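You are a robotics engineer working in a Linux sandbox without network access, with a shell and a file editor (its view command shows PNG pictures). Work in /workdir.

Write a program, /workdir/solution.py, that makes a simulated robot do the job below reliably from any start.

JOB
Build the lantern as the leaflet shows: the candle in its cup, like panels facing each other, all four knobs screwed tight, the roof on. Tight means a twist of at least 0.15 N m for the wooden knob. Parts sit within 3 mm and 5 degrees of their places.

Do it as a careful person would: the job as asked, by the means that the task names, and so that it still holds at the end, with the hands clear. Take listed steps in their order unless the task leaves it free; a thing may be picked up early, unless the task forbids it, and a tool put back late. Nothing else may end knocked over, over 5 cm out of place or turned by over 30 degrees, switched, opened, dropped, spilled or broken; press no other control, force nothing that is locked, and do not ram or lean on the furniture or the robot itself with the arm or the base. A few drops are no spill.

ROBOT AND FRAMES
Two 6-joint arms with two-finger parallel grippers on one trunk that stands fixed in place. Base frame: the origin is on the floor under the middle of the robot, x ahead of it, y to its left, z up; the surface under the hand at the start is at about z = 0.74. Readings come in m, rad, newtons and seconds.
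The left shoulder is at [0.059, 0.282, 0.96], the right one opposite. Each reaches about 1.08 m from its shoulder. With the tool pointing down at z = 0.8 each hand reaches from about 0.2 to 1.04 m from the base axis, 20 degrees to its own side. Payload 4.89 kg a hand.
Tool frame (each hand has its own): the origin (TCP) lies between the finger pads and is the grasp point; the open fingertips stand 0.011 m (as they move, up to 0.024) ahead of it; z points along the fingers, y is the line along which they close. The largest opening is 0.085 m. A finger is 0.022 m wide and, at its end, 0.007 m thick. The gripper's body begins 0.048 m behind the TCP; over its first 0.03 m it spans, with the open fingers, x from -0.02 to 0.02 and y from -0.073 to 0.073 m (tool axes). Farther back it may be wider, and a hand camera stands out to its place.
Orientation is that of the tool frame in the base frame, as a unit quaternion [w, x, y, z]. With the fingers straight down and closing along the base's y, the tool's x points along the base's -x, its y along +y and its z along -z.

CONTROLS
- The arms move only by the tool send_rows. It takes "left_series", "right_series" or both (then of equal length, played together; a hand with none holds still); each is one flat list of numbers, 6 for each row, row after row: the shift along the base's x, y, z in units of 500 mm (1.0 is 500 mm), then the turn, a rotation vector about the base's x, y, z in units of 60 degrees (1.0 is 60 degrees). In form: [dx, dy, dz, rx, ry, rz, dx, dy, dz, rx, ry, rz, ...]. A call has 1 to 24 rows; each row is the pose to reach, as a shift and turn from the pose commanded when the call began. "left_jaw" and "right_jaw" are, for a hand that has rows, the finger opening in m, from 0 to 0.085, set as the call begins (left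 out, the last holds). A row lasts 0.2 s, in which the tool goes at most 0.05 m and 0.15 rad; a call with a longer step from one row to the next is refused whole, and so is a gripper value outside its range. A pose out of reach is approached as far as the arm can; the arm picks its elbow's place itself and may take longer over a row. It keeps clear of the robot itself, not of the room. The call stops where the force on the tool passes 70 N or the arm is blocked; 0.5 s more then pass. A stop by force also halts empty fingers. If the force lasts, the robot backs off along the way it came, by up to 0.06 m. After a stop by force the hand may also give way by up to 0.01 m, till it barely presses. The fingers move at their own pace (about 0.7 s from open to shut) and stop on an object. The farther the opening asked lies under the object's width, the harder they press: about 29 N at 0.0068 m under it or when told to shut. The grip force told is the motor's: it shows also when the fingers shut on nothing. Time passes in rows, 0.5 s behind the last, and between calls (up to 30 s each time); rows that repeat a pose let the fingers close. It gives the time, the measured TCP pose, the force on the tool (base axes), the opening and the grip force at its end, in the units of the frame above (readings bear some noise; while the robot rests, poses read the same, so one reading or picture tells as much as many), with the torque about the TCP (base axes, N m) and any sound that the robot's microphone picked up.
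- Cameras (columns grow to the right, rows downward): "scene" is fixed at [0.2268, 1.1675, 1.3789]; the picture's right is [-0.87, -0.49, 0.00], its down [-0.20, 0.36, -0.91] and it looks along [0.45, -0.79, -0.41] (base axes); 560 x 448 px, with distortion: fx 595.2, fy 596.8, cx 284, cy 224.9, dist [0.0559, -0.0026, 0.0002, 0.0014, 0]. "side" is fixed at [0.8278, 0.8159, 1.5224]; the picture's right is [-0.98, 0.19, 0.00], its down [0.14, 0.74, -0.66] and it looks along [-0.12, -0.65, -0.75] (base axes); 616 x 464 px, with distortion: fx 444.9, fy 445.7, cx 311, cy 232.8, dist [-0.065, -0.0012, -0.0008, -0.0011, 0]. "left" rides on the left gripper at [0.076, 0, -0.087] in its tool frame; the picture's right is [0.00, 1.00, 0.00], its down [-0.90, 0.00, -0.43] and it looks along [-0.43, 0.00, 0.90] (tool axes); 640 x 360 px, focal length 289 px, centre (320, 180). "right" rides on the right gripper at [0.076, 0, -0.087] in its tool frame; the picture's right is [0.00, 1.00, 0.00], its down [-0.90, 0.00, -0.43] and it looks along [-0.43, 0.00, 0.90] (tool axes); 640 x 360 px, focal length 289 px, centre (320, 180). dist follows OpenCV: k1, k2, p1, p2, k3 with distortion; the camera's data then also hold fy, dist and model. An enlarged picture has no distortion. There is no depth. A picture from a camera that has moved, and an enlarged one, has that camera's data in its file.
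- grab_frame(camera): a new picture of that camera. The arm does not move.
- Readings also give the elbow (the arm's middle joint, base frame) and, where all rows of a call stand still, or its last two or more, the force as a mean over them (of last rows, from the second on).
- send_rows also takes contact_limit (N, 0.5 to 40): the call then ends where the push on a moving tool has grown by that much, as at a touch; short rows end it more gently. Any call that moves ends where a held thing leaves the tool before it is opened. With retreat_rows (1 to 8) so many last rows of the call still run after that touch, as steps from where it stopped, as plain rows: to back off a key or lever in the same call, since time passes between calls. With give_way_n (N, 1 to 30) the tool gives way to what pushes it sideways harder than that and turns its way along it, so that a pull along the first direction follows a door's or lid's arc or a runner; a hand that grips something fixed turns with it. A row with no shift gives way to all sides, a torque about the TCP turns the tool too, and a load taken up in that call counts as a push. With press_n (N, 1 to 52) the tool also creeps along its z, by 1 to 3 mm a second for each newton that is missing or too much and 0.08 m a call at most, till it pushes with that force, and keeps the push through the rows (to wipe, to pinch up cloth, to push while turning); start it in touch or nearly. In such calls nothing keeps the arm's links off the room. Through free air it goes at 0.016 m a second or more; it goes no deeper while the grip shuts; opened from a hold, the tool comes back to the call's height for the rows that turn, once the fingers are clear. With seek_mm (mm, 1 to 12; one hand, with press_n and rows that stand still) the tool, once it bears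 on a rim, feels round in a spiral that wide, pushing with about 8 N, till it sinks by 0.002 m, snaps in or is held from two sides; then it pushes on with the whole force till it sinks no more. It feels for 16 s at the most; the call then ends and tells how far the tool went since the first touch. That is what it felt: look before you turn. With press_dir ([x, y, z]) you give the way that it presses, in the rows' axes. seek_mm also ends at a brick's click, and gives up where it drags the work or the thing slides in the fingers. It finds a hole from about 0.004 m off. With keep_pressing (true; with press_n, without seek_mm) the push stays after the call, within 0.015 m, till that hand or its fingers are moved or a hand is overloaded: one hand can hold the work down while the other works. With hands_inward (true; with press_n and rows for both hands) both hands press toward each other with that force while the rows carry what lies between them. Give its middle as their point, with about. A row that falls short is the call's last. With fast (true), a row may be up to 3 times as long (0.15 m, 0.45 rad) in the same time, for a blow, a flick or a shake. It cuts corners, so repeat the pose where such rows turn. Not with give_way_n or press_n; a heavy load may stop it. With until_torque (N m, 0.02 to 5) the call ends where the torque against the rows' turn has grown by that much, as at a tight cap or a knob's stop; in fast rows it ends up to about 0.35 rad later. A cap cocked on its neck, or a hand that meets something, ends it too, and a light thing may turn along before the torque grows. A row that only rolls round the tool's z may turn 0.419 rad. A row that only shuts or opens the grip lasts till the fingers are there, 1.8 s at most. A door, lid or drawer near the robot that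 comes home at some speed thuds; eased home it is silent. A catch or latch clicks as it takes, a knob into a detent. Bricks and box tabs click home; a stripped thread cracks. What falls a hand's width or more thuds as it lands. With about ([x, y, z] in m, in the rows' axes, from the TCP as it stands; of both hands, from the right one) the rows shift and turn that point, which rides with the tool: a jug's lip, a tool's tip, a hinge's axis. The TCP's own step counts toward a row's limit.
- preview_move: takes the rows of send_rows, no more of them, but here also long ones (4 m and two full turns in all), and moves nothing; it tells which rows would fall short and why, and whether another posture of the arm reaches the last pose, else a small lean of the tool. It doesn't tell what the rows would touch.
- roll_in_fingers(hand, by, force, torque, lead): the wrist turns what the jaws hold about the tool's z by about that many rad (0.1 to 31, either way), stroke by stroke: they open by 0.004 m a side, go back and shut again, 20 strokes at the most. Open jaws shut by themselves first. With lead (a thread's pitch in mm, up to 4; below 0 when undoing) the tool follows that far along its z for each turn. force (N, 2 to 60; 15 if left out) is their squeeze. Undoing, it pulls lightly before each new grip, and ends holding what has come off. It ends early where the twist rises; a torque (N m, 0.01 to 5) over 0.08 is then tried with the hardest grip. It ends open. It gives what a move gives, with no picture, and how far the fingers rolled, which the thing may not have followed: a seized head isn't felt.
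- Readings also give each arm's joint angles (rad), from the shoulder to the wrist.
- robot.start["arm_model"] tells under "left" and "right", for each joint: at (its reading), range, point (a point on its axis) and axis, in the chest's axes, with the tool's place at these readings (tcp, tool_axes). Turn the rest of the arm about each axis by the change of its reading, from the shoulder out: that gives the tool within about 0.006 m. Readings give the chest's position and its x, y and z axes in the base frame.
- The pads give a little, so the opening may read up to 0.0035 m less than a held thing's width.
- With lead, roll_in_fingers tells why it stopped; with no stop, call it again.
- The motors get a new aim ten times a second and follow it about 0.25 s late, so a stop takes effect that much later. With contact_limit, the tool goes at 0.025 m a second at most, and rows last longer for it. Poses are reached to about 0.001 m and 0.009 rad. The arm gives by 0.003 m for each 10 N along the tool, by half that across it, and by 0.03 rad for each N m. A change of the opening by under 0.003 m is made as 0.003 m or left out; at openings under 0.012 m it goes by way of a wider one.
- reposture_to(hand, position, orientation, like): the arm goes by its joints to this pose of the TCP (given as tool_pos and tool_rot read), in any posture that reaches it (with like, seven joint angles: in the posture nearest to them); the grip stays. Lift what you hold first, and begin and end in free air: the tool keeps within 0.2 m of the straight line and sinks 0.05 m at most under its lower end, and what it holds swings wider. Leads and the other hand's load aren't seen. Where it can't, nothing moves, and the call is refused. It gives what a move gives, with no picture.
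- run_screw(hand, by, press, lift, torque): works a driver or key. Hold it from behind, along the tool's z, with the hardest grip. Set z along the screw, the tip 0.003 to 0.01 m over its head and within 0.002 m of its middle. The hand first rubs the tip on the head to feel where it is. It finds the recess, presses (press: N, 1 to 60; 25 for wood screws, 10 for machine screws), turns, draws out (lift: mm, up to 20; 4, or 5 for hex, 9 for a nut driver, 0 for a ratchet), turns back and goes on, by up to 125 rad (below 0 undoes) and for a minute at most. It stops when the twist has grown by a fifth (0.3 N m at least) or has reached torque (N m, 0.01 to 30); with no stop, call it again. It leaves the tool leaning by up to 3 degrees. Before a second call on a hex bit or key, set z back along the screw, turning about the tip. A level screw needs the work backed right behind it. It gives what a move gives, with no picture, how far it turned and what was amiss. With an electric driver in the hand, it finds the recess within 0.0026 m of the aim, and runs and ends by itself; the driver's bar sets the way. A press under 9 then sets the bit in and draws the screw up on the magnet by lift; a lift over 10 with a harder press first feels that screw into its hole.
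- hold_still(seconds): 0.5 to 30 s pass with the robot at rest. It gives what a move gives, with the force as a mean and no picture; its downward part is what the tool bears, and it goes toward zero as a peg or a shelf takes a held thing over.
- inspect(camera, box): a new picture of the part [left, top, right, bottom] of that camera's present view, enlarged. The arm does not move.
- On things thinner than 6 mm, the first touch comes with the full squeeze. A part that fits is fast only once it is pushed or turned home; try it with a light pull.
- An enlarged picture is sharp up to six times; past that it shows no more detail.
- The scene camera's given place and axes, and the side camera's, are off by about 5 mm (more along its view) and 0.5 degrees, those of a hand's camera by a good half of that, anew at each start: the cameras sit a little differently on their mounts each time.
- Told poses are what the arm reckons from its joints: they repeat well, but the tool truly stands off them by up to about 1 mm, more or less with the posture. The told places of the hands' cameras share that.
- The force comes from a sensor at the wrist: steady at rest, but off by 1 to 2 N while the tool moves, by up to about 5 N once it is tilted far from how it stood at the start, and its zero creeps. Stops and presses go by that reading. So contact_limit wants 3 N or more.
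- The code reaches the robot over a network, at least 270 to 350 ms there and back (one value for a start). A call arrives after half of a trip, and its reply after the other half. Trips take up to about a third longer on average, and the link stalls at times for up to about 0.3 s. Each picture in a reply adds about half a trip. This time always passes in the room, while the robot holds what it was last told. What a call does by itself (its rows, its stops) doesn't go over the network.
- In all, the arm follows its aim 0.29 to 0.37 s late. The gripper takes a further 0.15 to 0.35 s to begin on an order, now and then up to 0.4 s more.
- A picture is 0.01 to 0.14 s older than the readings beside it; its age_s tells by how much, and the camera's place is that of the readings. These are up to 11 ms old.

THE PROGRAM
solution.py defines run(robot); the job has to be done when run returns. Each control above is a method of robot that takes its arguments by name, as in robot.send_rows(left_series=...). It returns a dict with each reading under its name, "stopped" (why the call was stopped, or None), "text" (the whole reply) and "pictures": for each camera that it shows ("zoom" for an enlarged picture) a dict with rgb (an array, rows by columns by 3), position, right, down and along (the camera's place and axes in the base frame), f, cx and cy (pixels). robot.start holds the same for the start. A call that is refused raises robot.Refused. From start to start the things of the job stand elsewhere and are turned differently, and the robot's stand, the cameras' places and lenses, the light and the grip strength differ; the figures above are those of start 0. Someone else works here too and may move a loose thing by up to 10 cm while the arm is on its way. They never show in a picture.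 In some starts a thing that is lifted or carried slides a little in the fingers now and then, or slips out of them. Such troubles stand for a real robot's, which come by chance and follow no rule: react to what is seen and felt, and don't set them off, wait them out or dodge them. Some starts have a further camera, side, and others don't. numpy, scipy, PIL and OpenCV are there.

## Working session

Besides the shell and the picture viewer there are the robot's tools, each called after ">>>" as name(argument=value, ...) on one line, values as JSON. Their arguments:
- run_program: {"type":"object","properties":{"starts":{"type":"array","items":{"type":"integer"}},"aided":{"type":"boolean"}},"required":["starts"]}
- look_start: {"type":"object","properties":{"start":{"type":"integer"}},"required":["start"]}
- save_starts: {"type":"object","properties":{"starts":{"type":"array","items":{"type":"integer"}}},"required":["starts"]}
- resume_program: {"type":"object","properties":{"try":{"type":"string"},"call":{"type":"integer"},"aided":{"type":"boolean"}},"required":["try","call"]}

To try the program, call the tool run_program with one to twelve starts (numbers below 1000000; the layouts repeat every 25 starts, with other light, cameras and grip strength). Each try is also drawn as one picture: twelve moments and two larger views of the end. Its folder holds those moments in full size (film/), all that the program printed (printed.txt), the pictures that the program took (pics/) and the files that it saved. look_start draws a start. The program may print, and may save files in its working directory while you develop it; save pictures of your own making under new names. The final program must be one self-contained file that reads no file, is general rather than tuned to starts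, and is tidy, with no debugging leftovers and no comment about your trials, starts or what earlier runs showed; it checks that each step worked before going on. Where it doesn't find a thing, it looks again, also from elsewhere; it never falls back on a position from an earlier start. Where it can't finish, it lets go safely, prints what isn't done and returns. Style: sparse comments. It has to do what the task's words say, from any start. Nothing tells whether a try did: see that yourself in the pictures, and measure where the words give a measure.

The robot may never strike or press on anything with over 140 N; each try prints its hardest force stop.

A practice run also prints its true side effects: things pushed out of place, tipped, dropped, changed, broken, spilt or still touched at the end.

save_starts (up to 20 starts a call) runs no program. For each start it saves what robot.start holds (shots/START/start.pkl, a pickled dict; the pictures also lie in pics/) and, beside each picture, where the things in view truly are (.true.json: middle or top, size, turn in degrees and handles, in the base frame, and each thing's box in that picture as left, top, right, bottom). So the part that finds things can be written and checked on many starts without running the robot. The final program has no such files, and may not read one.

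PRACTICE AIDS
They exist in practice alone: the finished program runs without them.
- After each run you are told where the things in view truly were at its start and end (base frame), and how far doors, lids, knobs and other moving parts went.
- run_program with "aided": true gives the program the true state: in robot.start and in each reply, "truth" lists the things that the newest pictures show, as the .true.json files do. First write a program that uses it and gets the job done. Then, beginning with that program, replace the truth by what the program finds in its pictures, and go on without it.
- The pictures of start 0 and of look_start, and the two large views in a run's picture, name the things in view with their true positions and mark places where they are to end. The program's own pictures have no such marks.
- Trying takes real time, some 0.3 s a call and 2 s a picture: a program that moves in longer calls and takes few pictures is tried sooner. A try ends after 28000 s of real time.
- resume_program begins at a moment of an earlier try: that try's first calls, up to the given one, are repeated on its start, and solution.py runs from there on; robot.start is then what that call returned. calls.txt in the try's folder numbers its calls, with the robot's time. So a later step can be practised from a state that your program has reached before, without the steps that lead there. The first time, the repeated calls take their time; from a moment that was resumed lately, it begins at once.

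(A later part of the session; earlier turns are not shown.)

```bash
cd /workdir && cat src/f_plan.py
```

```text
# ---------------------------------------------------------------- the table and the ways across it

CRUISE = TABLE + 0.17
ARM_RADIUS = 0.062
LIFT = 0.025
ROD_CIRCLE = norm(RODS[0]) * MM
TRAILER = ROD_CIRCLE + 0.08 * np.sqrt(2)


class Thing:
    """Something on the table. Once built in, seat is its pose in the base's frame."""

    def __init__(self, kind, T):
        self.kind, self.shape, self.pose, self.seat = kind, kind.shape, T, None


Transfer = collections.namedtuple("Transfer", "hand thing grasp opening target hover cost")


def tilt_cost(T):
    """Nothing for a tool that points down; infinite where it leans too far or its jaws don't close level."""
    tilt = np.arccos((-T[..., 2, 2]).clip(-1, 1))
    return np.where((tilt < 70 * DEG) & (np.abs(T[..., 2, 1]) < 0.2), 1.5 * tilt ** 2 + 0.3 * tilt, np.inf)


def rim_points(vertices):
    """Points round the shadow of a convex body on the table."""
    corners = vertices[ConvexHull(vertices[:, :2]).vertices, :2]
    corners = corners[::1 + len(corners) // 13]
    return np.vstack([np.linspace(a, b, 1 + int(norm(b - a) / 0.01), endpoint=False) for a, b in loop(corners)])


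def heading_vector(angle):
    return np.stack([np.cos(angle), np.sin(angle)], -1)


def drawn(states, rod, bearing, distance):
    """Where the base (x, y, heading) gets when one rod is raised and led off at a bearing: the far corner trails."""
    facing = states[..., 2] + (rod + 0.5) * np.pi / 2
    swing = bearing - 2 * np.arctan(np.tan(bearing / 2) * np.exp(-distance / TRAILER))
    middle = (states[..., :2] + ROD_CIRCLE * (heading_vector(facing) - heading_vector(facing + swing))
              + distance[..., None] * heading_vector(facing + bearing))
    return np.concatenate([middle, (states[..., 2] + swing)[..., None]], -1)


class Scene:
    def __init__(self):
        self.things = []
        self.corners = None

    def all(self, *kinds):
        return [thing for thing in self.things if thing.kind in kinds]

    def loose(self, *kinds):
        return [thing for thing in self.all(*kinds) if thing.seat is None]

    def built(self, *kinds):
        return [thing for thing in self.all(*kinds) if thing.seat is not None]

    @property
    def base(self):
        return self.all(BASE)[0]

    def put(self, thing, T):
        thing.pose = T
        for part in self.things:
            if thing.kind is BASE and part.seat is not None:
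                part.pose = T @ part.seat

    def bodies(self, *without):
        return [(thing.shape, thing.pose) for thing in self.things if thing not in without]

    def clearance(self, hand, T, opening, bodies, load=None):
        """The room round the arm at tool pose T, and round its load (a shape and its grip)."""
        shape = gripper(round(max(opening, 0) / MM))
        if lowest(shape, T) < TABLE + 1.2 * MM:
            return -1.0
        points = hand.forward(hand.joints(T))[1]
        points = points[points[:, 2] < TABLE + 0.22 + ARM_RADIUS]
        least = min([0.03, *(points[:, 2] - TABLE - ARM_RADIUS)])
        for body in bodies:
            least = min(least, gap(shape, T, *body))
            if load:
                least = min(least, gap(load[0], T @ load[1], *body))
            if len(points):
                least = min(least, body[0].distance(apply(inv(body[1]), points)).min() - ARM_RADIUS)
        return least

    def room_along(self, hand, poses, opening, bodies, load=None, needed=0.0):
        if not np.isfinite(hand.strain(np.array(poses))).all():
            return -1.0
        least = 1.0
        for T in poses:
            least = min(least, self.clearance(hand, T, opening, bodies, load))
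            if least < needed:
                break
        return least

    def route(self, hand, start, goal, opening, bodies, load=None, tries=40):
        """Poses that lead up, over everything and down to the goal, or None."""
        ends = min(self.clearance(hand, T, opening, bodies, load) for T in (start, goal))
        needed = min(0.012, 0.6 * ends) if ends > 0 else ends - MM
        shapes = [(gripper(round(max(opening, 0) / MM)), np.eye(4))] + [load] * bool(load)
        rises = [max(0, CRUISE - min(lowest(shape, T @ grip) for shape, grip in shapes)) for T in (start, goal)]
        direct = norm(goal[:3, 3] - start[:3, 3]) < 0.05
        dice = np.random.default_rng(0)
        for attempt in range(tries):
            noise = dice.normal(size=(2, 6)) * [0.025, 0.025, 0.01, 0.2, 0.2, 0.2] * (attempt > 3)
            first, last = (hand.pulled_in(moved(raised(T, rise + 0.025 * (attempt % 4)), twist))
                           for T, rise, twist in zip((start, goal), (0, 0) if direct and not attempt else rises, noise))
            if not np.isfinite(hand.strain(np.array([first, last]))).all():
                continue
            poses = line(start, first) + hand.sweep(first, last) + line(last, goal)
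            fine = [T for A, B in zip([start] + poses, poses) for T in line(A, B, 0.013, 0.06)]
            if self.room_along(hand, fine, opening, bodies, load, needed) >= needed:
                return poses
        return None

    def standoff(self, hand, thing, grasp):
        """Where the hand waits over a thing, with the fingers clear of it."""
        T = thing.pose @ grasp
        return hand.pulled_in(raised(T, min(0.075, highest(thing.shape, thing.pose) - T[2, 3] + 0.05)))

    def room_to_take(self, hand, thing, grasp):
        """The least room on the way down to a thing and up with it, and the opening to come with."""
        T, others = thing.pose @ grasp, self.bodies(thing)
        room = self.room_along(hand, [T, raised(T, LIFT)], thing.kind.width, others, needed=MM)
        if room < MM:
            return room, 0.0
        way = line(self.standoff(hand, thing, grasp), T, 0.012)[::-1]
        options = []
        for spare in (0.016, 0.009):
            opening = thing.kind.width + spare
            own = min(gap(gripper(round(opening / MM)), P, thing.shape, thing.pose) for P in way)
            options.append((min(room, self.room_along(hand, way, opening, others, needed=MM), 3 * own - 4 * MM,
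                                0.6 * spare), opening))
        return max(options)

    def room_to_leave(self, hand, thing, grasp, target, hover):
        T = target @ grasp
        way = [T] + line(T, raised(T, hover), 0.015)
        return self.room_along(hand, way, thing.kind.width + 0.008, self.bodies(thing), needed=0.7 * MM)

    def plan(self, hands, thing, targets, hover, upright=False, surcharge=None, patience=400):
        """The best way for one hand to take a thing straight to one of the target poses, or None."""
        kind, options = thing.kind, []
        for hand in hands:
            picks = thing.pose @ kind.grasps
            costs = kind.costs + tilt_cost(picks) + np.maximum(hand.strain(picks), hand.strain(raised(picks, LIFT)))
            costs += 0.03 * np.abs(hand.joints(picks)[:, 5] - hand.joints(hand.pose)[5])
            costs[(picks[:, 2, :3] @ gripper(round(kind.width / MM)).vertices.T).min(1) + picks[:, 2, 3]
                  < TABLE + 1.2 * MM] = np.inf
            usable = np.flatnonzero(np.isfinite(costs))
            places = np.array(targets)[:, None] @ kind.grasps[usable]
            total = (costs[usable] + tilt_cost(places) + 0.03 * np.abs(hand.joints(places)[..., 5])
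                     + np.maximum(hand.strain(places), hand.strain(raised(places, hover))))
            total[upright & (places[..., 2, 2] > -0.999)] = np.inf
            options += [(total[t, g], hand, usable[g], t) for t, g in zip(*np.nonzero(np.isfinite(total)))]
        best = None
        taking = functools.cache(lambda hand, g: self.room_to_take(hand, thing, kind.grasps[g]))
        for cost, hand, g, t in sorted(options, key=lambda option: option[0]):
            if patience < 0 or (best and cost > best.cost - 0.1):
                break
            room, opening = taking(hand, g)
            if room < MM:
                continue
            patience -= 1 + 5 * bool(best)
            grasp, target = kind.grasps[g], targets[t]
            cost += 0.6 * max(0, 1 - room / 0.009)
            if (best and cost > best.cost) or self.room_to_leave(hand, thing, grasp, target, hover) < 0.7 * MM:
                continue
            patience -= 10
            if self.route(hand, raised(thing.pose @ grasp, LIFT), raised(target @ grasp, hover), kind.width,
                          self.bodies(thing), (thing.shape, inv(grasp)), tries=10):
                best = Transfer(hand, thing, grasp, opening, target, hover, cost)
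        return best

    def free_spots(self, thing, hands, keep_out=()):
        """Roomy places on the table within easy reach of one of the hands, the handiest first."""
        size = norm(thing.shape.vertices[:, :2]).max()
        spots = CELLS[::5, ::5].reshape(-1, 3)
        room = np.minimum(spots[:, :2] - self.corners[0], self.corners[1] - spots[:, :2]).min(1) + 0.02
        for shape, T in self.bodies(thing) + list(keep_out):
            room = np.minimum(room, outside(footprint(shape, T), spots) - 0.2 * (highest(shape, T) - TABLE))
        reach = np.min([norm(spots[:, :2] - hand.shoulder[:2]) for hand in hands], axis=0)
        costs = norm(spots - thing.pose[:3, 3]) + 3 * (reach - 0.8).clip(0) + 6 * (size + 0.04 - room).clip(0)
        chosen = []
        for spot in spots[[k for k in np.argsort(costs) if room[k] > size + 0.005 and reach[k] < 0.89]]:
            if all(norm(spot - other) > 0.05 for other in chosen):
                chosen.append(spot)
        return chosen[:14]

    def stretch(self, hands, states):
        """How hard it is to build on a base at these states (x, y, heading)."""
        rods = states[..., None, :2] + ROD_CIRCLE * heading_vector(states[..., 2:] + np.arange(0.5, 4) * np.pi / 2)
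        rack = self.all(RACK)[0].pose[:3, 3]
        near, far = (norm(rods - hand.shoulder[:2]).max(-1) for hand in sorted(hands, key=lambda h: norm(h.shoulder - rack)))
        overhang = self.corners[0][0] + 0.02 - rods[..., 0].min(-1)
        return sum((excess.clip(0) / 0.015) ** 2 for excess in (near - 0.86, far - 0.875, overhang))

    def base_ways(self, hands):
        """Ways for the base to where both hands can work on it, the best first, by a beam search over straight pulls.

        Each is a list of pulls (a rod and the base's states) and the things that are in its way."""
        here = np.r_[self.base.pose[:2, 3], heading(self.base.pose)]
        things = [t for t in self.things if t.seat is None and t.kind not in (BASE, ARCHED, CROSSED)]
        rims = [np.vstack([rim_points(apply(t.pose, s.vertices)) for s in t.shape.solids]) for t in things]
        points, firsts = np.vstack(rims).astype(np.float32), np.cumsum([0] + [len(rim) for rim in rims[:-1]])
        fixed = np.array([t.kind in (RACK, LEAFLET) for t in things])

        def rooms(states):
            states = states.astype(np.float32)
            x, y = np.moveaxis(points - states[..., None, :2], -1, 0)
            c, s = np.cos(states[..., 2:]), np.sin(states[..., 2:])
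            return np.minimum.reduceat(np.maximum(np.abs(c * x + s * y), np.abs(c * y - s * x)), firsts, -1) - 0.08

        def crowding(room):
            return 0.5 * (1 - room / 0.035).clip(0, 1).sum(-1)

        needed = np.minimum(np.where(fixed, 0.009, 0.014), rooms(here) - 1.5 * MM)
        rod, bearing, distance = np.meshgrid(range(4), np.arange(-90, 91, 15) * DEG, np.arange(1, 7) * 0.015, indexing="ij")
        beam = [(0.0, here, [], np.zeros(len(things), bool))]
        ways = [(self.stretch(hands, here) + crowding(rooms(here)), [], beam[0][3])]
        for _ in range(6):
            options = []
            for spent, state, pulls, moved_aside in beam:
                states = drawn(state, rod, bearing, distance)
                room = rooms(states)
                hit = np.logical_or.accumulate(room < needed, axis=2) | moved_aside
                held_at = state[:2] + ROD_CIRCLE * heading_vector(state[2] + (rod + 0.5) * np.pi / 2)
                reach = np.min([norm(held_at - hand.shoulder[:2]) for hand in hands], axis=0)
                costs = (spent + 0.3 + distance * (2 + np.abs(bearing)) + 12 * (reach - 0.88).clip(0)
                         + 99 * (states[..., 0] < self.corners[0][0] + 0.06))
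                stretch, toll = self.stretch(hands, states), hit @ np.where(fixed, 99, 1)
                finals = costs + toll + stretch + crowding(np.where(hit, 1, room))
                promise = costs + toll + 0.15 * np.sqrt(stretch)
                for k in {*np.argsort(promise, axis=None)[:40], finals.argmin()}:
                    k = np.unravel_index(k, promise.shape)
                    way = pulls + [(k[0], np.vstack([state, states[k[:2]][:k[2] + 1]]))]
                    options.append((promise[k], costs[k], states[k], way, hit[k]))
                    ways.append((finals[k], way, hit[k]))
            cells = {}
            for _, *node in sorted(options, key=lambda option: option[0]):
                cells.setdefault((*np.round(node[1] / [0.012, 0.012, 0.12]), *node[3]), node)
            beam = list(cells.values())[:90]
        return [(pulls, [t for t, in_way in zip(things, hit) if in_way])
                for cost, pulls, hit in sorted(ways, key=lambda way: way[0]) if cost < 99]

    def plan_base(self, hands):
        """The next pull on the base as hand, grasp and poses, then the whole way and what is in it; None if it stays."""
        tried = set()
        for pulls, blockers in self.base_ways(hands):
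            if not pulls or len(tried) > 40:
                return None
            poses = [np.array([shift(x, y, self.base.pose[2, 3]) @ rot_z(a) for x, y, a in states]) for _, states in pulls]
            if pulls[0][1].tobytes() not in tried:
                tried.add(pulls[0][1].tobytes())
                carrier = self.base_carrier(hands, pulls[0][0], poses[0], self.bodies(self.base, *blockers))
                if carrier:
                    return *carrier, poses[0], np.vstack(poses), blockers
        return None

    def base_carrier(self, hands, rod, poses, bodies):
        own = norm(BASE.grasps[:, :2, 3] - RODS[rod] * MM) < 0.03
        options = []
        for hand in hands:
            tools = poses[:, None] @ BASE.grasps[own]
            costs = BASE.costs[own] + (hand.strain(tools) + 2 * tilt_cost(tools)).max(0)
            costs[np.abs(np.diff(hand.joints(tools)[..., 5], axis=0)).max(0) > 1] = np.inf
            options += [(cost, hand, grasp) for cost, grasp in zip(costs, BASE.grasps[own]) if cost < 3]
        for _, hand, grasp in sorted(options, key=lambda option: option[0])[:30]:
            if (self.room_to_take(hand, self.base, grasp)[0] > 3 * MM
                    and self.room_along(hand, list(poses @ grasp), 0.016, bodies) > 8 * MM):
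                return hand, grasp
        return None
```

```bash
cd /workdir && cat src/g_job.py
```

```text
# ---------------------------------------------------------------- the job

PARKING = np.array([0.45, 0.42, 1.1])
# Where the left hand looks from: x, y, its turn and its forward tilt in degrees.
LOOKOUTS = ((0.62, 0.40, 0, 0), (0.80, 0.50, -70, 0), (0.80, 0.30, -70, 0), (0.77, 0.10, -70, 0), (0.78, 0.12, 0, 35),
            (0.77, 0.05, 70, 0), (0.80, 0.25, 70, 0), (0.82, 0.45, 70, 0), (0.80, 0.42, -20, 35))
SLID = np.array([0.004, 0.002, 0.008, 0.01, 0.01, 0.02])
SWUNG = np.array([0.008, 0.002, 0.008, 0.02, 0.08, 0.02])
IN_PLACE = np.array([0.001, 0.001, 0.0006, 0.002, 0.002, 0.01])
SEATED = np.array([0.002, 0.002, 0.003, 0.01, 0.01, 0.05])
TIGHT, THREAD_PITCH = 0.25, 1.0
SETBACKS = 4

POST_FOOT = BOARD - 4
FRAME_FOOT = POST_FOOT + POST_LENGTH
FRAME_TOP = FRAME_FOOT + FRAME_HEIGHT
SIDES = [rot_z(k * np.pi / 2) @ site(0, RODS[0, 1], BOARD) for k in range(4)]
# For each kind, in the leaflet's order: its seats in the base's frame, how far above a seat (mm) it meets a rim,
# and the kind that it fits into.
Step = collections.namedtuple("Step", "seats rims host")
STEPS = {CUP: Step([site(z=BOARD - 4)], [4], BASE),
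         CANDLE: Step([site(z=BOARD)], [14], CUP),
         POST: Step([site(x, y, POST_FOOT) for x, y in RODS], [ROD_TOP - POST_FOOT, 4], BASE),
         ARCHED: Step(SIDES, [FRAME_FOOT - BOARD], POST),
         CROSSED: Step(SIDES, [FRAME_FOOT - BOARD], POST),
         FRAME: Step([site(z=FRAME_FOOT)], [ROD_TOP - FRAME_FOOT], BASE),
         KNOB: Step([site(x, y, FRAME_TOP) for x, y in RODS], [ROD_TOP - FRAME_TOP], BASE),
         ROOF: Step([site(z=FRAME_TOP - 7)], [7], FRAME)}
PROBES = sorted(box(range(-2, 3), range(-2, 3), [0]) * MM, key=norm)[:13]


class GivingUp(Exception):
    """The job cannot be finished."""


class Builder:
    def __init__(self, robot):
        self.robot = robot
        self.hands = [Hand(robot, name) for name in HANDS]
        self.calibrated = set()
        self.scene = Scene()
        self.rounds = -1

    # ------------------------------------------------ getting about

    def park(self, hand):
        goal = shift(*PARKING * hand.mirror) @ DOWN
        if norm(goal[:3, 3] - hand.pose[:3, 3]) > 0.02:
            self.drive(hand, goal)

    def drive(self, hand, goal, jaw=None):
        load = (hand.held.shape, hand.grip) if hand.held else None
        opening = hand.opening if jaw is None else max(jaw, hand.opening)
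        poses = self.scene.route(hand, hand.pose, goal, opening, self.scene.bodies(hand.held), load)
        if not poses:
            raise Trouble(f"the {hand.name} hand finds no clear way")
        hand.move(poses, jaw=jaw)

    def travel(self, hand, goal, jaw=None):
        for other in self.hands:
            if other is not hand:
                self.park(other)
        self.drive(hand, goal, jaw)

    # ------------------------------------------------ looking

    def look_round(self, sway):
        views = []
        for hand in self.hands:
            for x, y, turn, tilt in LOOKOUTS:
                self.travel(hand, shift(x - 0.02 * abs(sway), y * hand.side, 1.05)
                            @ rot_z((turn + 25 * sway) * hand.side * DEG) @ rot_y(-tilt * DEG) @ DOWN, WIDE_OPEN)
                views.append(hand.look())
                if hand not in self.calibrated and hand.calibrate():
                    self.calibrated.add(hand)
        return views

    def survey(self):
        """Finds the base and everything that is not built in yet."""
        for _ in range(3):
            self.rounds += 1
            missing = self.take_stock(Survey(self.look_round((self.rounds + 1) % 3 - 1)))
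            if not missing:
                return
            print("Not found yet:", ", ".join(missing))
        if missing != [LEAFLET.name]:
            raise GivingUp("the " + " and the ".join(missing) + " cannot be found")

    def take_stock(self, survey):
        """Rebuilds the scene from a survey; gives the names of what is missing."""
        scene = self.scene
        scene.corners = survey.corners if scene.corners is None else scene.corners
        built = scene.built(*STEPS)
        scene.things = scene.all(LEAFLET, RACK) + (scene.all(BASE) + built if built else [])
        if built:
            self.measure_lantern(clear_views(survey.views, scene.base.pose[:3, 3], []), 0.11, 45 * DEG)
        missing = []
        for kind in (LEAFLET, BASE, RACK, ARCHED, CROSSED, FRAME, ROOF, CUP, POST, CANDLE, KNOB):
            wanted = kind.count - len(scene.all(kind))
            if wanted and kind is RACK:
                racks = [fit.pose for fit in survey.search(FULL_RACK, FULL_RACK.rests, scene.bodies(), 6)]
                if racks:
                    scene.things.append(Thing(kind, max(racks, key=lambda T: sum(
                        score for score, _ in self.panels_in(survey, T)))))
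            elif wanted and kind in (ARCHED, CROSSED):
                for rack in scene.all(RACK):
                    scene.things += [panel for score, panel in self.panels_in(survey, rack.pose)
                                     if score > 0.25 and panel.kind is kind][:wanted]
            elif wanted:
                for fit in survey.search(kind, kind.rests, scene.bodies(), 3 + 2 * wanted):
                    dbg('  found', kind.name, fit.pose, round(fit.score, 2))  # dbg
                    if fit.score > 0.24 and len(scene.all(kind)) < kind.count and all(
                            gap(kind.shape, fit.pose, *body) > -4 * MM for body in scene.bodies(*scene.all(LEAFLET))):
                        scene.things.append(Thing(kind, fit.pose))
            if len(scene.all(kind)) < kind.count:
                missing.append(kind.name)
        return missing

    def panels_in(self, survey, rack):
        """For each slot of a rack, the panel that suits it best and its score."""
        found = []
        for slot in SLOTS:
            others = [body for body in self.scene.bodies() if body[0] is not ARCHED.shape and body[0] is not RACK.shape]
            others += [(RACK.shape, rack)] + [(ARCHED.shape, rack @ other) for other in SLOTS if other is not slot]
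            views = clear_views(survey.views, (rack @ slot @ site(z=PANEL_HEIGHT))[:3, 3], others)
            if views:
                fit = locate(views, ARCHED.shape, rack @ slot, 3 * MM, 0, others)
                match, kind = max(((colour_match(views, kind, fit.pose, others), kind) for kind in (ARCHED, CROSSED)),
                                  key=lambda pair: pair[0])
                dbg('  slot', kind.name, fit.pose, round(fit.quality, 2), round(match, 2))  # dbg
                found.append((fit.quality * np.sqrt(match), Thing(kind, fit.pose)))
        return found

    def surroundings(self, *without):
        """All that may hide something, held things included."""
        return (self.scene.bodies(*without, *(hand.held for hand in self.hands))
                + [(hand.held.shape, hand.pose @ hand.grip) for hand in self.hands if hand.held])

    def measure(self, views, thing, reach=6 * MM, swing=4 * DEG):
        """Finds a thing anew near where it was; tells how far it was off."""
        others = self.surroundings(thing)
        fit = locate(views, thing.shape, thing.pose, reach, swing * (thing.shape.period > 0), others)
        match = colour_match(views, thing.kind, fit.pose, others)
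        change = offset(thing.pose, fit.pose)
        dbg('  measure', thing.kind.name, fit.pose, change, 'q %.2f c %.2f n %d' % (fit.quality, match, fit.count))  # dbg
        dbg_draw('measure', views, [(thing.shape, fit.pose)], others)  # dbg
        if fit.quality < (0.3 if norm(change[:3]) < 2.5 * MM else 0.45) or fit.count < 25:
            raise Trouble(f"the {thing.kind.name} is not where it was")
        self.scene.put(thing, fit.pose)
        return norm(change[:3]) + norm(change[3:]) * max(0.04, thing.shape.radius)

    def measure_lantern(self, views, reach=5 * MM, swing=2 * DEG):
        """Finds the base anew, with all that is built on it."""
        scene = self.scene
        parts = scene.built(FRAME, KNOB, ROOF) or scene.built(*STEPS)
        whole = joined([(BASE.shape, np.eye(4))] + [(part.shape, part.seat) for part in parts])
        others = self.surroundings(scene.base, *parts)
        upright = shift(*scene.base.pose[:2, 3], TABLE) @ rot_z(heading(scene.base.pose))
        fit = locate(views, whole, upright, reach, swing, others)
        dbg('  lantern', fit.pose, offset(scene.base.pose, fit.pose), 'q %.2f n %d' % (fit.quality, fit.count))  # dbg
        dbg_draw('lantern', views, [(whole, fit.pose)], others)  # dbg
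        if fit.quality < 0.35 or fit.count < 25:
            raise Trouble("the lantern is not where it was")
        scene.put(scene.base, fit.pose)

    def measure_grip(self, hand, views):
        """Finds how the held thing sits in the fingers."""
        thing, views = hand.held, [view.in_tool() for view in views]
        slid = [Fit(views, thing.shape, shift(x * MM, 0, z * MM) @ hand.grip, SLID, reach=1.2 * MM, prior=hand.grip)
                for x in (-2.3, 0, 2.3) for z in range(-8, 9, 2)]
        fit = max(slid, key=lambda fit: fit.quality - 0.04 * (norm(offset(hand.grip, fit.pose)[:3]) > 2.5 * MM))
        swings = [rot_y(angle * DEG) @ hand.grip for angle in range(-20, 21, 2)]
        swung = best_guess(views, thing.shape, swings, grid(14 * MM, MM, (1, 0, 0), (0, 0, 1)), MM, [])[0]
        swung = Fit(views, thing.shape, swung, SWUNG)
        if swung.quality > 1.15 * fit.quality:
            fit = swung
        dbg('  grip', thing.kind.name, offset(hand.grip, fit.pose), 'q %.2f %.2f n %d' % (fit.quality, swung.quality, fit.count))  # dbg
        dbg_draw('grip', views[::-1], [(thing.shape, fit.pose)], [])  # dbg
        if fit.quality > 0.25:
            hand.grip = fit.pose

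    # ------------------------------------------------ taking and setting down

    def close_in(self, hand, thing, grasp, opening):
        """Goes over a thing and looks at it; tells whether it lies as was thought."""
        self.travel(hand, self.scene.standoff(hand, thing, grasp), opening)
        swing = thing.shape.period / 2 if thing.kind is KNOB else 4 * DEG
        return self.measure([hand.look()], thing, swing=swing) < 4 * MM

    def take(self, hand, thing, grasp, lift=LIFT):
        goal = thing.pose @ grasp
        hand.move(line(hand.pose, goal, 0.01), contact_limit=6)
        hand.set_jaw(0)
        dbg('  width', hand.opening)  # dbg
        if abs(hand.opening - thing.kind.width + MM) > 3.5 * MM:
            raise Trouble(f"the fingers did not get the {thing.kind.name}")
        hand.held, hand.grip = thing, inv(hand.pose) @ thing.pose
        centred = inv(grasp)
        hand.grip = moved(hand.grip, offset(hand.grip, centred) * [0, 1, 0, 1, 0, 1])
        hand.move(line(hand.pose, raised(hand.pose, lift), 0.008))

    def release(self, hand, rise):
        thing = hand.held
        self.scene.put(thing, hand.pose @ hand.grip)
        hand.held = None
        hand.set_jaw(thing.kind.width + 0.009)
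        hand.move(line(hand.pose, hand.pulled_in(raised(hand.pose, rise)), 0.02))

    def set_down(self, hand, target):
        """Puts the held thing on the table."""
        self.travel(hand, hand.pulled_in(raised(target @ inv(hand.grip), 0.03)))
        self.measure_grip(hand, [hand.look()])
        hand.move(line(hand.pose, raised(target @ inv(hand.grip), 0.022), 0.008))
        self.lower(hand, target, 4)
        thing = hand.held
        self.release(hand, 0.05)
        self.scene.put(thing, target)

    def carry(self, thing, planner):
        """Picks a thing up by the planner's choice, planning anew if a close look shows it lying otherwise."""
        for _ in range(4):
            plan = planner()
            if not plan:
                raise Trouble(f"no way is clear to move the {thing.kind.name}")
            dbg('plan', thing.kind.name, plan.hand.name, thing.pose @ plan.grasp, '->', plan.target @ plan.grasp, round(plan.cost, 2))  # dbg
            if self.close_in(plan.hand, thing, plan.grasp, plan.opening):
                self.take(plan.hand, thing, plan.grasp)
                return plan
        raise Trouble(f"the {thing.kind.name} is not seen clearly")

    def plan_aside(self, thing, keep_out=(), then=None):
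        """A transfer to a free place on the table, from which the next transfer can be planned."""
        scene, start = self.scene, thing.pose
        for spot in scene.free_spots(thing, self.hands, keep_out):
            targets = [shift(*spot) @ rot_z(heading(start) + turn * DEG) for turn in range(0, 360, 15)]
            plan = scene.plan(self.hands, thing, targets, 0.03, patience=100)
            if plan and then:
                thing.pose = plan.target
                plan = then() and plan
                thing.pose = start
            if plan:
                return plan
        return None

    # ------------------------------------------------ the base

    def position_base(self):
        """Draws the base to where both hands can work on it, clearing its way first."""
        scene = self.scene
        for _ in range(20):
            base = scene.base
            if scene.stretch(self.hands, np.r_[base.pose[:2, 3], heading(base.pose)]) < 0.6:
                return
            pull = scene.plan_base(self.hands)
            if not pull:
                return
            hand, grasp, poses, way, blockers = pull
            dbg('base', hand.name, base.pose @ grasp, poses[0], poses[-1], way[-1], [b.kind.name for b in blockers])  # dbg
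            if blockers:
                plan = self.carry(blockers[0], lambda: self.plan_aside(blockers[0], [(base.shape, T) for T in way]))
                self.set_down(plan.hand, plan.target)
            elif self.close_in(hand, base, grasp, 0.022):
                self.take(hand, base, grasp, 0.008)
                hand.move([raised(T @ grasp, 0.008) for A, B in zip(poses, poses[1:]) for T in line(A, B, 0.008)])
                hand.move(line(hand.pose, poses[-1] @ grasp, 0.002))
                self.release(hand, 0.07)
                scene.put(base, poses[-1])
                self.measure([hand.look()], base, 0.03, 20 * DEG)

    # ------------------------------------------------ building in

    def open_seats(self, kind):
        seats = STEPS[kind].seats
        rivals = self.scene.built(*((ARCHED, CROSSED) if seats is SIDES else (kind,)))
        free = [S for S in seats if all(norm(S[:2, 3] - other.seat[:2, 3]) > 0.02 for other in rivals)]
        if seats is SIDES:
            for twin in self.scene.built(kind):
                free = [S for S in free if norm(S[:2, 3] + twin.seat[:2, 3]) < 0.02]
        return [S @ turn for S in free for turn in kind.turns]

    def hover(self, kind):
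        return (STEPS[kind].rims[0] + 26) * MM

    def plan_building(self, thing):
        targets = [self.scene.base.pose @ seat for seat in self.open_seats(thing.kind)]
        return self.scene.plan(self.hands, thing, targets, self.hover(thing.kind), upright=thing.kind is KNOB)

    def build_in(self, kind):
        """Takes one more part of this kind to its seat, by way of the table where one move won't do."""
        scene = self.scene
        loose = sorted(scene.loose(kind), key=lambda t: min(norm(t.pose[:2, 3] - h.shoulder[:2]) for h in self.hands))
        if not loose:
            raise Trouble(f"no {kind.name} is found")
        thing = loose[0]
        plan = self.carry(thing, lambda: self.plan_building(thing)
                          or self.plan_aside(thing, then=lambda: self.plan_building(thing)))
        if plan.target[2, 3] < TABLE + 0.01:
            self.set_down(plan.hand, plan.target)
        else:
            self.insert(plan.hand, inv(scene.base.pose) @ plan.target)

    def aim(self, hand, seat):
        """Looks at the held part and at what it fits into; gives the pose where the part is to sit."""
        scene, thing = self.scene, hand.held
        step = STEPS[thing.kind]
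        hand.move([hand.pose])
        wide = hand.look()
        rim, held = raised(scene.base.pose @ seat, step.rims[0] * MM), hand.pose @ hand.grip
        foot = thing.shape.vertices * [1, 1, 0]
        near = [hand.close_up(wide, np.vstack([apply(rim, foot), apply(held, thing.shape.vertices)]))]
        if thing.kind in (ARCHED, CROSSED):
            corner = foot[norm(apply(held, foot) - wide.camera[:3, 3]).argmin()] + square(0.04, 0)
            near.append(hand.close_up(wide, np.vstack([apply(rim, corner), apply(held, corner)])))
        self.measure_grip(hand, near)
        self.measure_lantern([wide])
        hosts = [scene.base] if step.host is BASE else [
            part for part in scene.built(step.host) if norm(part.seat[:2, 3] - seat[:2, 3]) < 0.08]
        shape = joined([(host.shape, inv(scene.base.pose) @ host.pose) for host in hosts])
        fit = Fit(near, shape, scene.base.pose, IN_PLACE, self.surroundings(*hosts), 1.2 * MM)
        dbg('  near', offset(scene.base.pose @ seat, fit.pose @ seat), 'q %.2f n %d' % (fit.quality, fit.count))  # dbg
        dbg_draw('near', near[::-1], [(shape, fit.pose)], self.surroundings(*hosts))  # dbg
        return (fit.pose if fit.quality > 0.3 else scene.base.pose) @ seat

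    def pass_rim(self, hand, target, rim):
        """Lowers the held part past a rim, trying a step to each side where it bears on it; tells whether it is in."""
        def height():
            return (hand.pose @ hand.grip)[2, 3] - target[2, 3]

        def over(probe, level):
            return (target[:3, 3] + level * UP + hand.pose[:3, :3] @ probe * [1, 1, 0]
                    - hand.pose[:3, :3] @ hand.grip[:3, 3])

        for probe in PROBES:
            if height() < rim + MM:
                hand.creep(hand.pose[:3, 3] + (rim + 2 * MM - height()) * UP, limit=15)
            hand.creep(over(probe, rim + 3 * MM), 6 * MM, 9)
            dbg('  over', offset(target, hand.pose @ hand.grip))  # dbg
            hand.creep(over(probe, rim - 6 * MM), limit=7)
            dbg('  probe', probe / MM, 'below rim %.1f' % ((rim - height()) / MM))  # dbg
            if height() < rim - 2.4 * MM:
                return True
        return False

    def lower(self, hand, target, limit=9):
        """Lowers the held part straight down till it is borne; gives its height over the target."""
        for step, above in ((6 * MM, 3 * MM), (MM, -4 * MM)):
            drop = (hand.pose @ hand.grip)[2, 3] - target[2, 3] - above
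            if drop > 0 and not hand.creep(hand.pose[:3, 3] - drop * UP, step, limit):
                break
        dbg('  lowered', offset(target, hand.pose @ hand.grip))  # dbg
        return (hand.pose @ hand.grip)[2, 3] - target[2, 3]

    def slide_in(self, hand, target, rims):
        """Brings the held part past the rims and down to the target, easing it where it jams; tells whether it is home."""
        free = hand.force
        if all(self.pass_rim(hand, target, rim * MM) for rim in rims):
            for limit in (9, 12, 15, 18, 18):
                if self.lower(hand, target, limit) < 3 * MM:
                    return True
                push = (hand.force - free) * [1, 1, 0]
                hand.creep(hand.pose[:3, 3] + 2 * MM * UP + (norm(push) > 1.2) * MM * push / max(norm(push), 1), limit=20)
        return False

    def insert(self, hand, seat):
        scene, thing = self.scene, hand.held
        kind, hover = thing.kind, self.hover(thing.kind)
        for twist in (0, 0, 0.6, -0.6):
            self.travel(hand, raised(scene.base.pose @ seat @ inv(hand.grip), hover))
            target = self.aim(hand, seat) @ rot_z(twist * DEG)
            if not kind.shape.period:
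                target = target @ rot_z(heading(inv(target) @ hand.pose @ hand.grip))
            hand.square_up(target @ inv(hand.grip))
            if kind is KNOB:
                self.screw(hand, target)
                break
            if self.slide_in(hand, target, STEPS[kind].rims):
                self.release(hand, 0.05)
                break
            self.withdraw(hand, target[2, 3] + hover - (hand.pose @ hand.grip)[2, 3])
        else:
            raise Trouble(f"the {kind.name} does not go in")
        self.check_seat(hand, thing, seat)

    def screw(self, hand, target):
        """Sets the held knob on its rod and turns it down till it is tight."""
        tip = raised(target, STEPS[KNOB].rims[0] * MM)
        for level in (8 * MM, 3 * MM):
            hand.creep(tip[:3, 3] + level * UP - hand.pose[:3, :3] @ hand.grip[:3, 3], 6 * MM)
        self.lower(hand, tip, 4)
        knob, start = hand.held, hand.pose
        self.scene.put(knob, hand.pose @ hand.grip)
        hand.held = None
        for _ in range(5):
            hand.note(self.robot.roll_in_fingers(hand=hand.name, by=31, force=15, torque=TIGHT, lead=THREAD_PITCH))
            dbg(hand, 'roll', offset(target, hand.pose @ hand.grip))  # dbg
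            if hand.stopped:
                break
        self.scene.put(knob, target)
        tight = "twist" in (hand.stopped or "")
        hand.move(line(hand.pose, raised(hand.pose, 0.04), 0.02))
        hand.move(line(hand.pose, raised(start, 0.045)))
        if not tight:
            raise Trouble("a knob does not get tight")

    def check_seat(self, hand, thing, seat):
        """Looks whether a part that was let go sits in its place; if not, it counts as loose where it is."""
        scene = self.scene
        wide = hand.look()
        near = hand.close_up(wide, apply(scene.base.pose @ seat, thing.shape.vertices))
        thing.seat = seat
        self.measure_lantern([wide])
        swing = thing.shape.period / 2 if thing.kind is KNOB else 0
        fits = [locate([near], thing.shape, raised(thing.pose, up * MM), 2 * MM, swing, self.surroundings(thing), SEATED)
                for up in (0, 5)]
        fit = max(fits, key=lambda fit: fit.quality)
        dbg('  check', thing.kind.name, offset(thing.pose, fit.pose), 'q %.2f %.2f n %d' % (fits[0].quality, fits[1].quality, fit.count))  # dbg
        dbg_draw('check', [near], [(thing.shape, fit.pose)], self.surroundings(thing))  # dbg
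        if thing.kind is KNOB:
            thing.seat = seat @ rot_z(heading(inv(thing.pose) @ fit.pose))
            scene.put(scene.base, scene.base.pose)

    # ------------------------------------------------ the whole

    def withdraw(self, hand, height):
        if height > 0:
            hand.follow(line(hand.pose, hand.pulled_in(raised(hand.pose, height)), 0.01), contact_limit=20)

    def recover(self):
        """Leaves both hands empty and above everything; what is held goes back to where it was taken from."""
        for hand in self.hands:
            if hand.held and hand.held.kind is BASE:
                hand.follow(line(hand.pose, raised(hand.pose, -0.004), 0.002))
                hand.held = None
            if hand.held:
                self.withdraw(hand, CRUISE - lowest(hand.held.shape, hand.pose @ hand.grip))
                self.set_down(hand, hand.held.pose)
            elif lowest(fingers(0), hand.pose) < CRUISE:
                hand.set_jaw(hand.opening + 0.01)
                self.withdraw(hand, CRUISE - lowest(fingers(0), hand.pose))

    def build(self):
        self.survey()
        if not self.scene.built(POST):
            self.position_base()
        for kind in STEPS:
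            while len(self.scene.built(kind)) < kind.count:
                self.build_in(kind)

    def work(self):
        setbacks = 0
        while setbacks < SETBACKS:
            done = len(self.scene.built(*STEPS))
            try:
                self.recover()
                self.build()
                break
            except (Trouble, self.robot.Refused) as trouble:
                print("Setback:", trouble)
                dbg('SETBACK', trouble)  # dbg
                setbacks = 1 + setbacks * (len(self.scene.built(*STEPS)) == done)
            except GivingUp as reason:
                print("Giving up:", reason)
                break
        self.recover()
        for hand in self.hands:
            self.park(hand)
        undone = [kind.name for kind in STEPS if len(self.scene.built(kind)) < kind.count]
        print("Not built in: " + ", ".join(undone) if undone else "The lantern is built.")


def run(robot):
    return dbg_run(Builder(robot))  # dbg
    Builder(robot).work()
```

```bash
cd /workdir; cat build.py; cat dev/debug.py; cat dev/ed.py; cat sm.py; cat lg.py; cat dev/mock.py; ls dev runs
```

```text
"""build.py [final | state.pkl]"""
import glob,sys,pickle,re,numpy as np
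src=''.join(open(f).read() for f in sorted(glob.glob('/workdir/src/*.py')))
arg=sys.argv[1] if len(sys.argv)>1 else ''
if arg=='final':
    src=''.join(l for l in src.splitlines(True) if not l.rstrip().endswith('# dbg'))
else:
    def plain(o):
        if isinstance(o,np.ndarray): return o.tolist()
        if isinstance(o,(list,tuple)): return [plain(x) for x in o]
        if isinstance(o,dict): return {k:plain(v) for k,v in o.items()}
        return o
    src+=open('/workdir/dev/debug.py').read()+'RESUME = %r\n'%(plain(pickle.load(open(arg,'rb'))) if arg else None)
    for f in sys.argv[2:]: src+=open(f).read()
open('/workdir/solution.py','w').write(src)


# ---- development only
import os, pickle, time, traceback
_D = {'n': 0, 'robot': None, 'draw': True}
def _fmt(a):
    if isinstance(a, Hand):
        return f"{a.name[0].upper()} {_fmt(a.pose)} w{a.opening*1000:.1f} F{a.force.round(1).tolist()} T{a.torque.round(2).tolist()}" + (f" STOP[{a.stopped}]" if a.stopped else "")
    if isinstance(a, np.ndarray) and a.shape == (4, 4):
        tilt = lean(a) / DEG
        return "(%.1f %.1f %.1f|%.1f t%.1f)" % (*a[:3, 3] * 1000, heading(a) / DEG, min(tilt, 180 - tilt) if tilt > 125 else tilt)
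    if isinstance(a, np.ndarray) and a.shape == (6,):
        return "<%.2f %.2f %.2f|%.2f %.2f %.2f>" % (*a[:3] * 1000, *a[3:] / DEG)
    return str(a)
def dbg(*a):
    with open('log.txt', 'a') as f: print(f"#{_D['n']}", *map(_fmt, a), file=f)
def dbg_save(name, views):
    pass
def dbg_draw(name, views, items, others):
    if not _D['draw']: return
    v = views[0]; im = v.rgb.copy()
    for sh, T in items:
        P, _ = visible_outline(v, sh, T, others)
        for p in v.project(apply(T, P)): cv2.circle(im, tuple(np.round(p * 16).astype(int)), 10, (255, 0, 0), -1, cv2.LINE_AA, 4)
    cv2.imwrite(f"d{_D['n']:04d}_{name}.jpg", im[:, :, ::-1])
class _Spy:
    def __init__(s, r): s.r = r; s.start = r.start; s.Refused = r.Refused; s.b = None
    def __getattr__(s, k):
        def call(**kw):
            _D['n'] += 1
            r = getattr(s.r, k)(**kw)
            extra = [l for l in r['text'].split('\n') if not l.startswith(('left', 'right', 'chest', 'clock'))]
            if extra and k not in ('grab_frame', 'inspect'): dbg('TEXT', extra)
            return r
        return call
def dbg_state(b):
    st = dict(things=[(t.kind.name, t.pose, t.seat) for t in b.scene.things], corners=b.scene.corners, mounts=[h.mount for h in b.hands], n=_D['n'])
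    pickle.dump(st, open(f"state{_D['n']:04d}.pkl", 'wb'))
def dbg_restore(b, st):
    kinds = {k.name: k for k in (LEAFLET, RACK, BASE, *STEPS)}
    for name, T, seat in st['things']:
        b.scene.things.append(Thing(kinds[name], np.array(T))); b.scene.things[-1].seat = None if seat is None else np.array(seat)
    b.scene.corners = np.array(st['corners']); _D['n'] = st['n']
    for h, m in zip(b.hands, st['mounts']): h.mount[:] = m; b.calibrated.add(h)
    first = b.survey
    def skip(): b.survey = first
    b.survey = skip
def dbg_run(b):
    b.robot = _Spy(b.robot)
    for h in b.hands: h.robot = b.robot
    if RESUME: dbg_restore(b, RESUME)
    inner = b.build_in
    def build_in(kind):
        dbg_state(b); dbg('=====', kind.name, 'cpu %.0f' % time.process_time()); inner(kind)
    b.build_in = build_in
    try:
        b.work()
    except Exception:
        dbg(traceback.format_exc()); print(traceback.format_exc().splitlines()[-1])
def sub(p,a,b,n=1):
    p='/workdir/src/'+p; s=open(p).read(); assert a in s,(p,a); open(p,'w').write(s.replace(a,b) if n==0 else s.replace(a,b,n))
def between(p,a,b,new):
    p='/workdir/src/'+p; s=open(p).read(); i=s.index(a); j=s.index(b,i) if b else len(s); open(p,'w').write(s[:i]+new+s[j:])
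"""sm.py RUN : one-line-per-part summary"""
import sys,glob,re
for d in sorted(glob.glob(f'runs/{sys.argv[1]}_start*'),key=lambda s:int(s.split('start')[1])):
    if len(sys.argv)>2 and d.split('start')[1] not in sys.argv[2:]: continue
    out=''
    for l in open(d+'/log.txt'):
        w=l.split()
        if len(w)<2: continue
        if w[1]=='=====': out+=f' |{w[0]} {w[2][:4]}'
        elif w[1]=='probe': out+='.' if float(w[-1])<2.4 else '+'
        elif w[1]=='lowered' and float(l.split('|')[0].split()[-1])>3: out+='J'
        elif w[1]=='base': out+=' B'
        elif w[1]=='grip':
            v=[float(x) for x in re.findall(r'-?\d+\.\d+',l)]
            if max(map(abs,v[:3]))>2.5 or max(map(abs,v[3:6]))>2.5 or v[6]<0.5: out+=' g'+l[l.index('<'):l.index(' n ')]
        elif w[1]=='check':
            v=[float(x) for x in re.findall(r'-?\d+\.\d+',l)]
            if max(map(abs,v[:3]))>2.3 or v[6]<0.5: out+=' c'+l[l.index('<'):l.index(' n ')]
        elif w[1]=='SETBACK': out+=f'\n   !!{w[0]} '+' '.join(w[2:])[:90]
        elif 'Error' in l: out+='\n   !!'+l.strip()
        elif w[1]=='TEXT' and ('sound' in l or 'slip' in l or 'left the' in l): out+=f' [{w[0]} '+l[l.index('[')+1:].strip()[:120]
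    print(d.split('/')[1],out)
"""lg.py run start [from [to]] [-a]: the dev log without the plain moves (-a: with)"""
import sys,glob,re
a=[x for x in sys.argv[1:] if x!='-a']; d=sorted(glob.glob(f'/workdir/runs/{int(a[0]):03d}_start{a[1]}'))
lo=int(a[2]) if len(a)>2 else 0; hi=int(a[3]) if len(a)>3 else 1e9; n=0
for l in open(d[0]+'/log.txt'):
    m=re.match(r'#(\d+)',l); n=int(m.group(1)) if m else n
    if lo<=n<=hi and 'TEXT ["stopped in row' not in l and ('-a' in sys.argv or (' rows ' not in l and 'found' not in l and ' slot ' not in l and 'TEXT' not in l)):
        print(re.sub(r" rows.*","",l.rstrip()).replace('the force on the tool changed by as much as was asked','touch').replace('np.float64','')[:170])
"""kinematic mock: plans the whole job on the saved layouts"""
exec(open('/workdir/dev/common.py').read()); exec(open('/workdir/dev/debug.py').read()); _D['draw']=False
NAMES={'lantern base':BASE,'top frame':FRAME,'lantern roof':ROOF,'candle cup':CUP,'corner post':POST,'flameless candle':CANDLE,'wooden knob':KNOB,'arched panel':ARCHED,'crossed panel':CROSSED}
class Robot:
    Refused=KeyError
    def __init__(s,st): s.start=st
def follow(self,poses,jaw=None,**o):
    for T in poses:
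        d=offset(self.pose,T); assert norm(d[:3])<0.05 and norm(d[3:])<0.15,d
        assert self.joints(T)[2]>2*DEG,('reach',_fmt(T))
        self.pose=T; _D['rows']=_D.get('rows',0)+1
    if jaw is not None: self.opening=max(jaw,_D['w'] if jaw==0 else 0)
    return True
Hand.follow=follow; Hand.look=lambda s:None
Builder.measure=lambda s,v,t,*a,**k:(_D.update(w=t.kind.width),0)[1]
Builder.measure_grip=lambda *a:None
Builder.aim=lambda s,h,seat:s.scene.base.pose@seat
Builder.check_seat=lambda s,h,t,seat:(setattr(t,'seat',seat),s.scene.put(s.scene.base,s.scene.base.pose))
Builder.survey=lambda s:None
def screw(s,h,target):
    t,h.held=h.held,None; h.move(line(h.pose,raised(h.pose,0.03)))
Builder.screw=screw
def layout(s):
    th={}
    for f in sorted(glob.glob(f'/workdir/shots/{s}/pics/*.true.json')):
        for t in json.load(open(f))['things']: th[(t['name'],tuple(t['centre']))]=t
    b=Builder(Robot(pickle.load(open(f'/workdir/shots/{s}/start.pkl','rb'))))
    for t in th.values(): b.scene.things.append(Thing(NAMES[t['name']],at(*t['centre'][:2],t['yaw'],t['foot_top_z'][0])))
    P=np.array([t.pose[:3,3] for t in b.scene.all(ARCHED,CROSSED)]); x,y=P[:,0].min()+0.063,P[0,1]
    b.scene.things+=[Thing(RACK,at(x,y,0)),Thing(LEAFLET,at(x+0.31,y-0.2,0))]
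    b.scene.corners=np.array([x-0.228,y-0.815]),np.array([x+0.47,y+0.385])
    return b
if __name__=='__main__':
    verbose='-v' in sys.argv
    for s in [int(a) for a in sys.argv[1:] if a!='-v']:
        b=layout(s); KNOB.count=len(b.scene.all(KNOB)); log=[]; _D['rows']=0
        def dbg(*a):
            if a[0] in ('plan','base'):
                log.append(a)
                if verbose: print(*map(_fmt,a),round(time.time()-t0))
        t0=time.time(); res='ok'
        try: b.build()
        except (Trouble,AssertionError) as e:
            res='FAIL '+str(e)
            if verbose: traceback.print_exc()
        pl=[a for a in log if a[0]=='plan']; bs=[a for a in log if a[0]=='base']; B=b.scene.base.pose
        print(s,res,'cpu',round(time.time()-t0),'rows',_D['rows'],'base',_fmt(B),'str %.1f'%b.scene.stretch(b.hands,np.array([[*B[:2,3],heading(B)]]))[0],'pulls',sum(not b[-1] for b in bs),'blk',[b[-1][0] for b in bs if b[-1]],'staged',[a[1] for a in pl if a[5][2,3]<0.865 and a[1] not in('cup','candle','post') or a[5][2,3]<0.775],'maxcost',max([a[-1] for a in pl]+[0]),flush=True)
dev:
cal.py
cal2.py
common.py
debug.py
dims.py
dims2.py
dims3.py
dims4.py
dims5.py
dims6.py
ed.py
ex_lib.py
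find.py
gripset.py
griptest.py
kin.py
leaf.py
mock.py
mounts.pkl
ortho.py
pads.py
shapes0.py
steps.py
stock.py

runs:
003_start0
004_start0
005_start0
006_start16
006_start19
006_start4
006_start6
007_start0
008_start0
009_start0
010_start0
011_start1
011_start12
011_start24
011_start7
012_start24
013_start24
014_start1
014_start12
014_start2
014_start3
014_start5
014_start8
```

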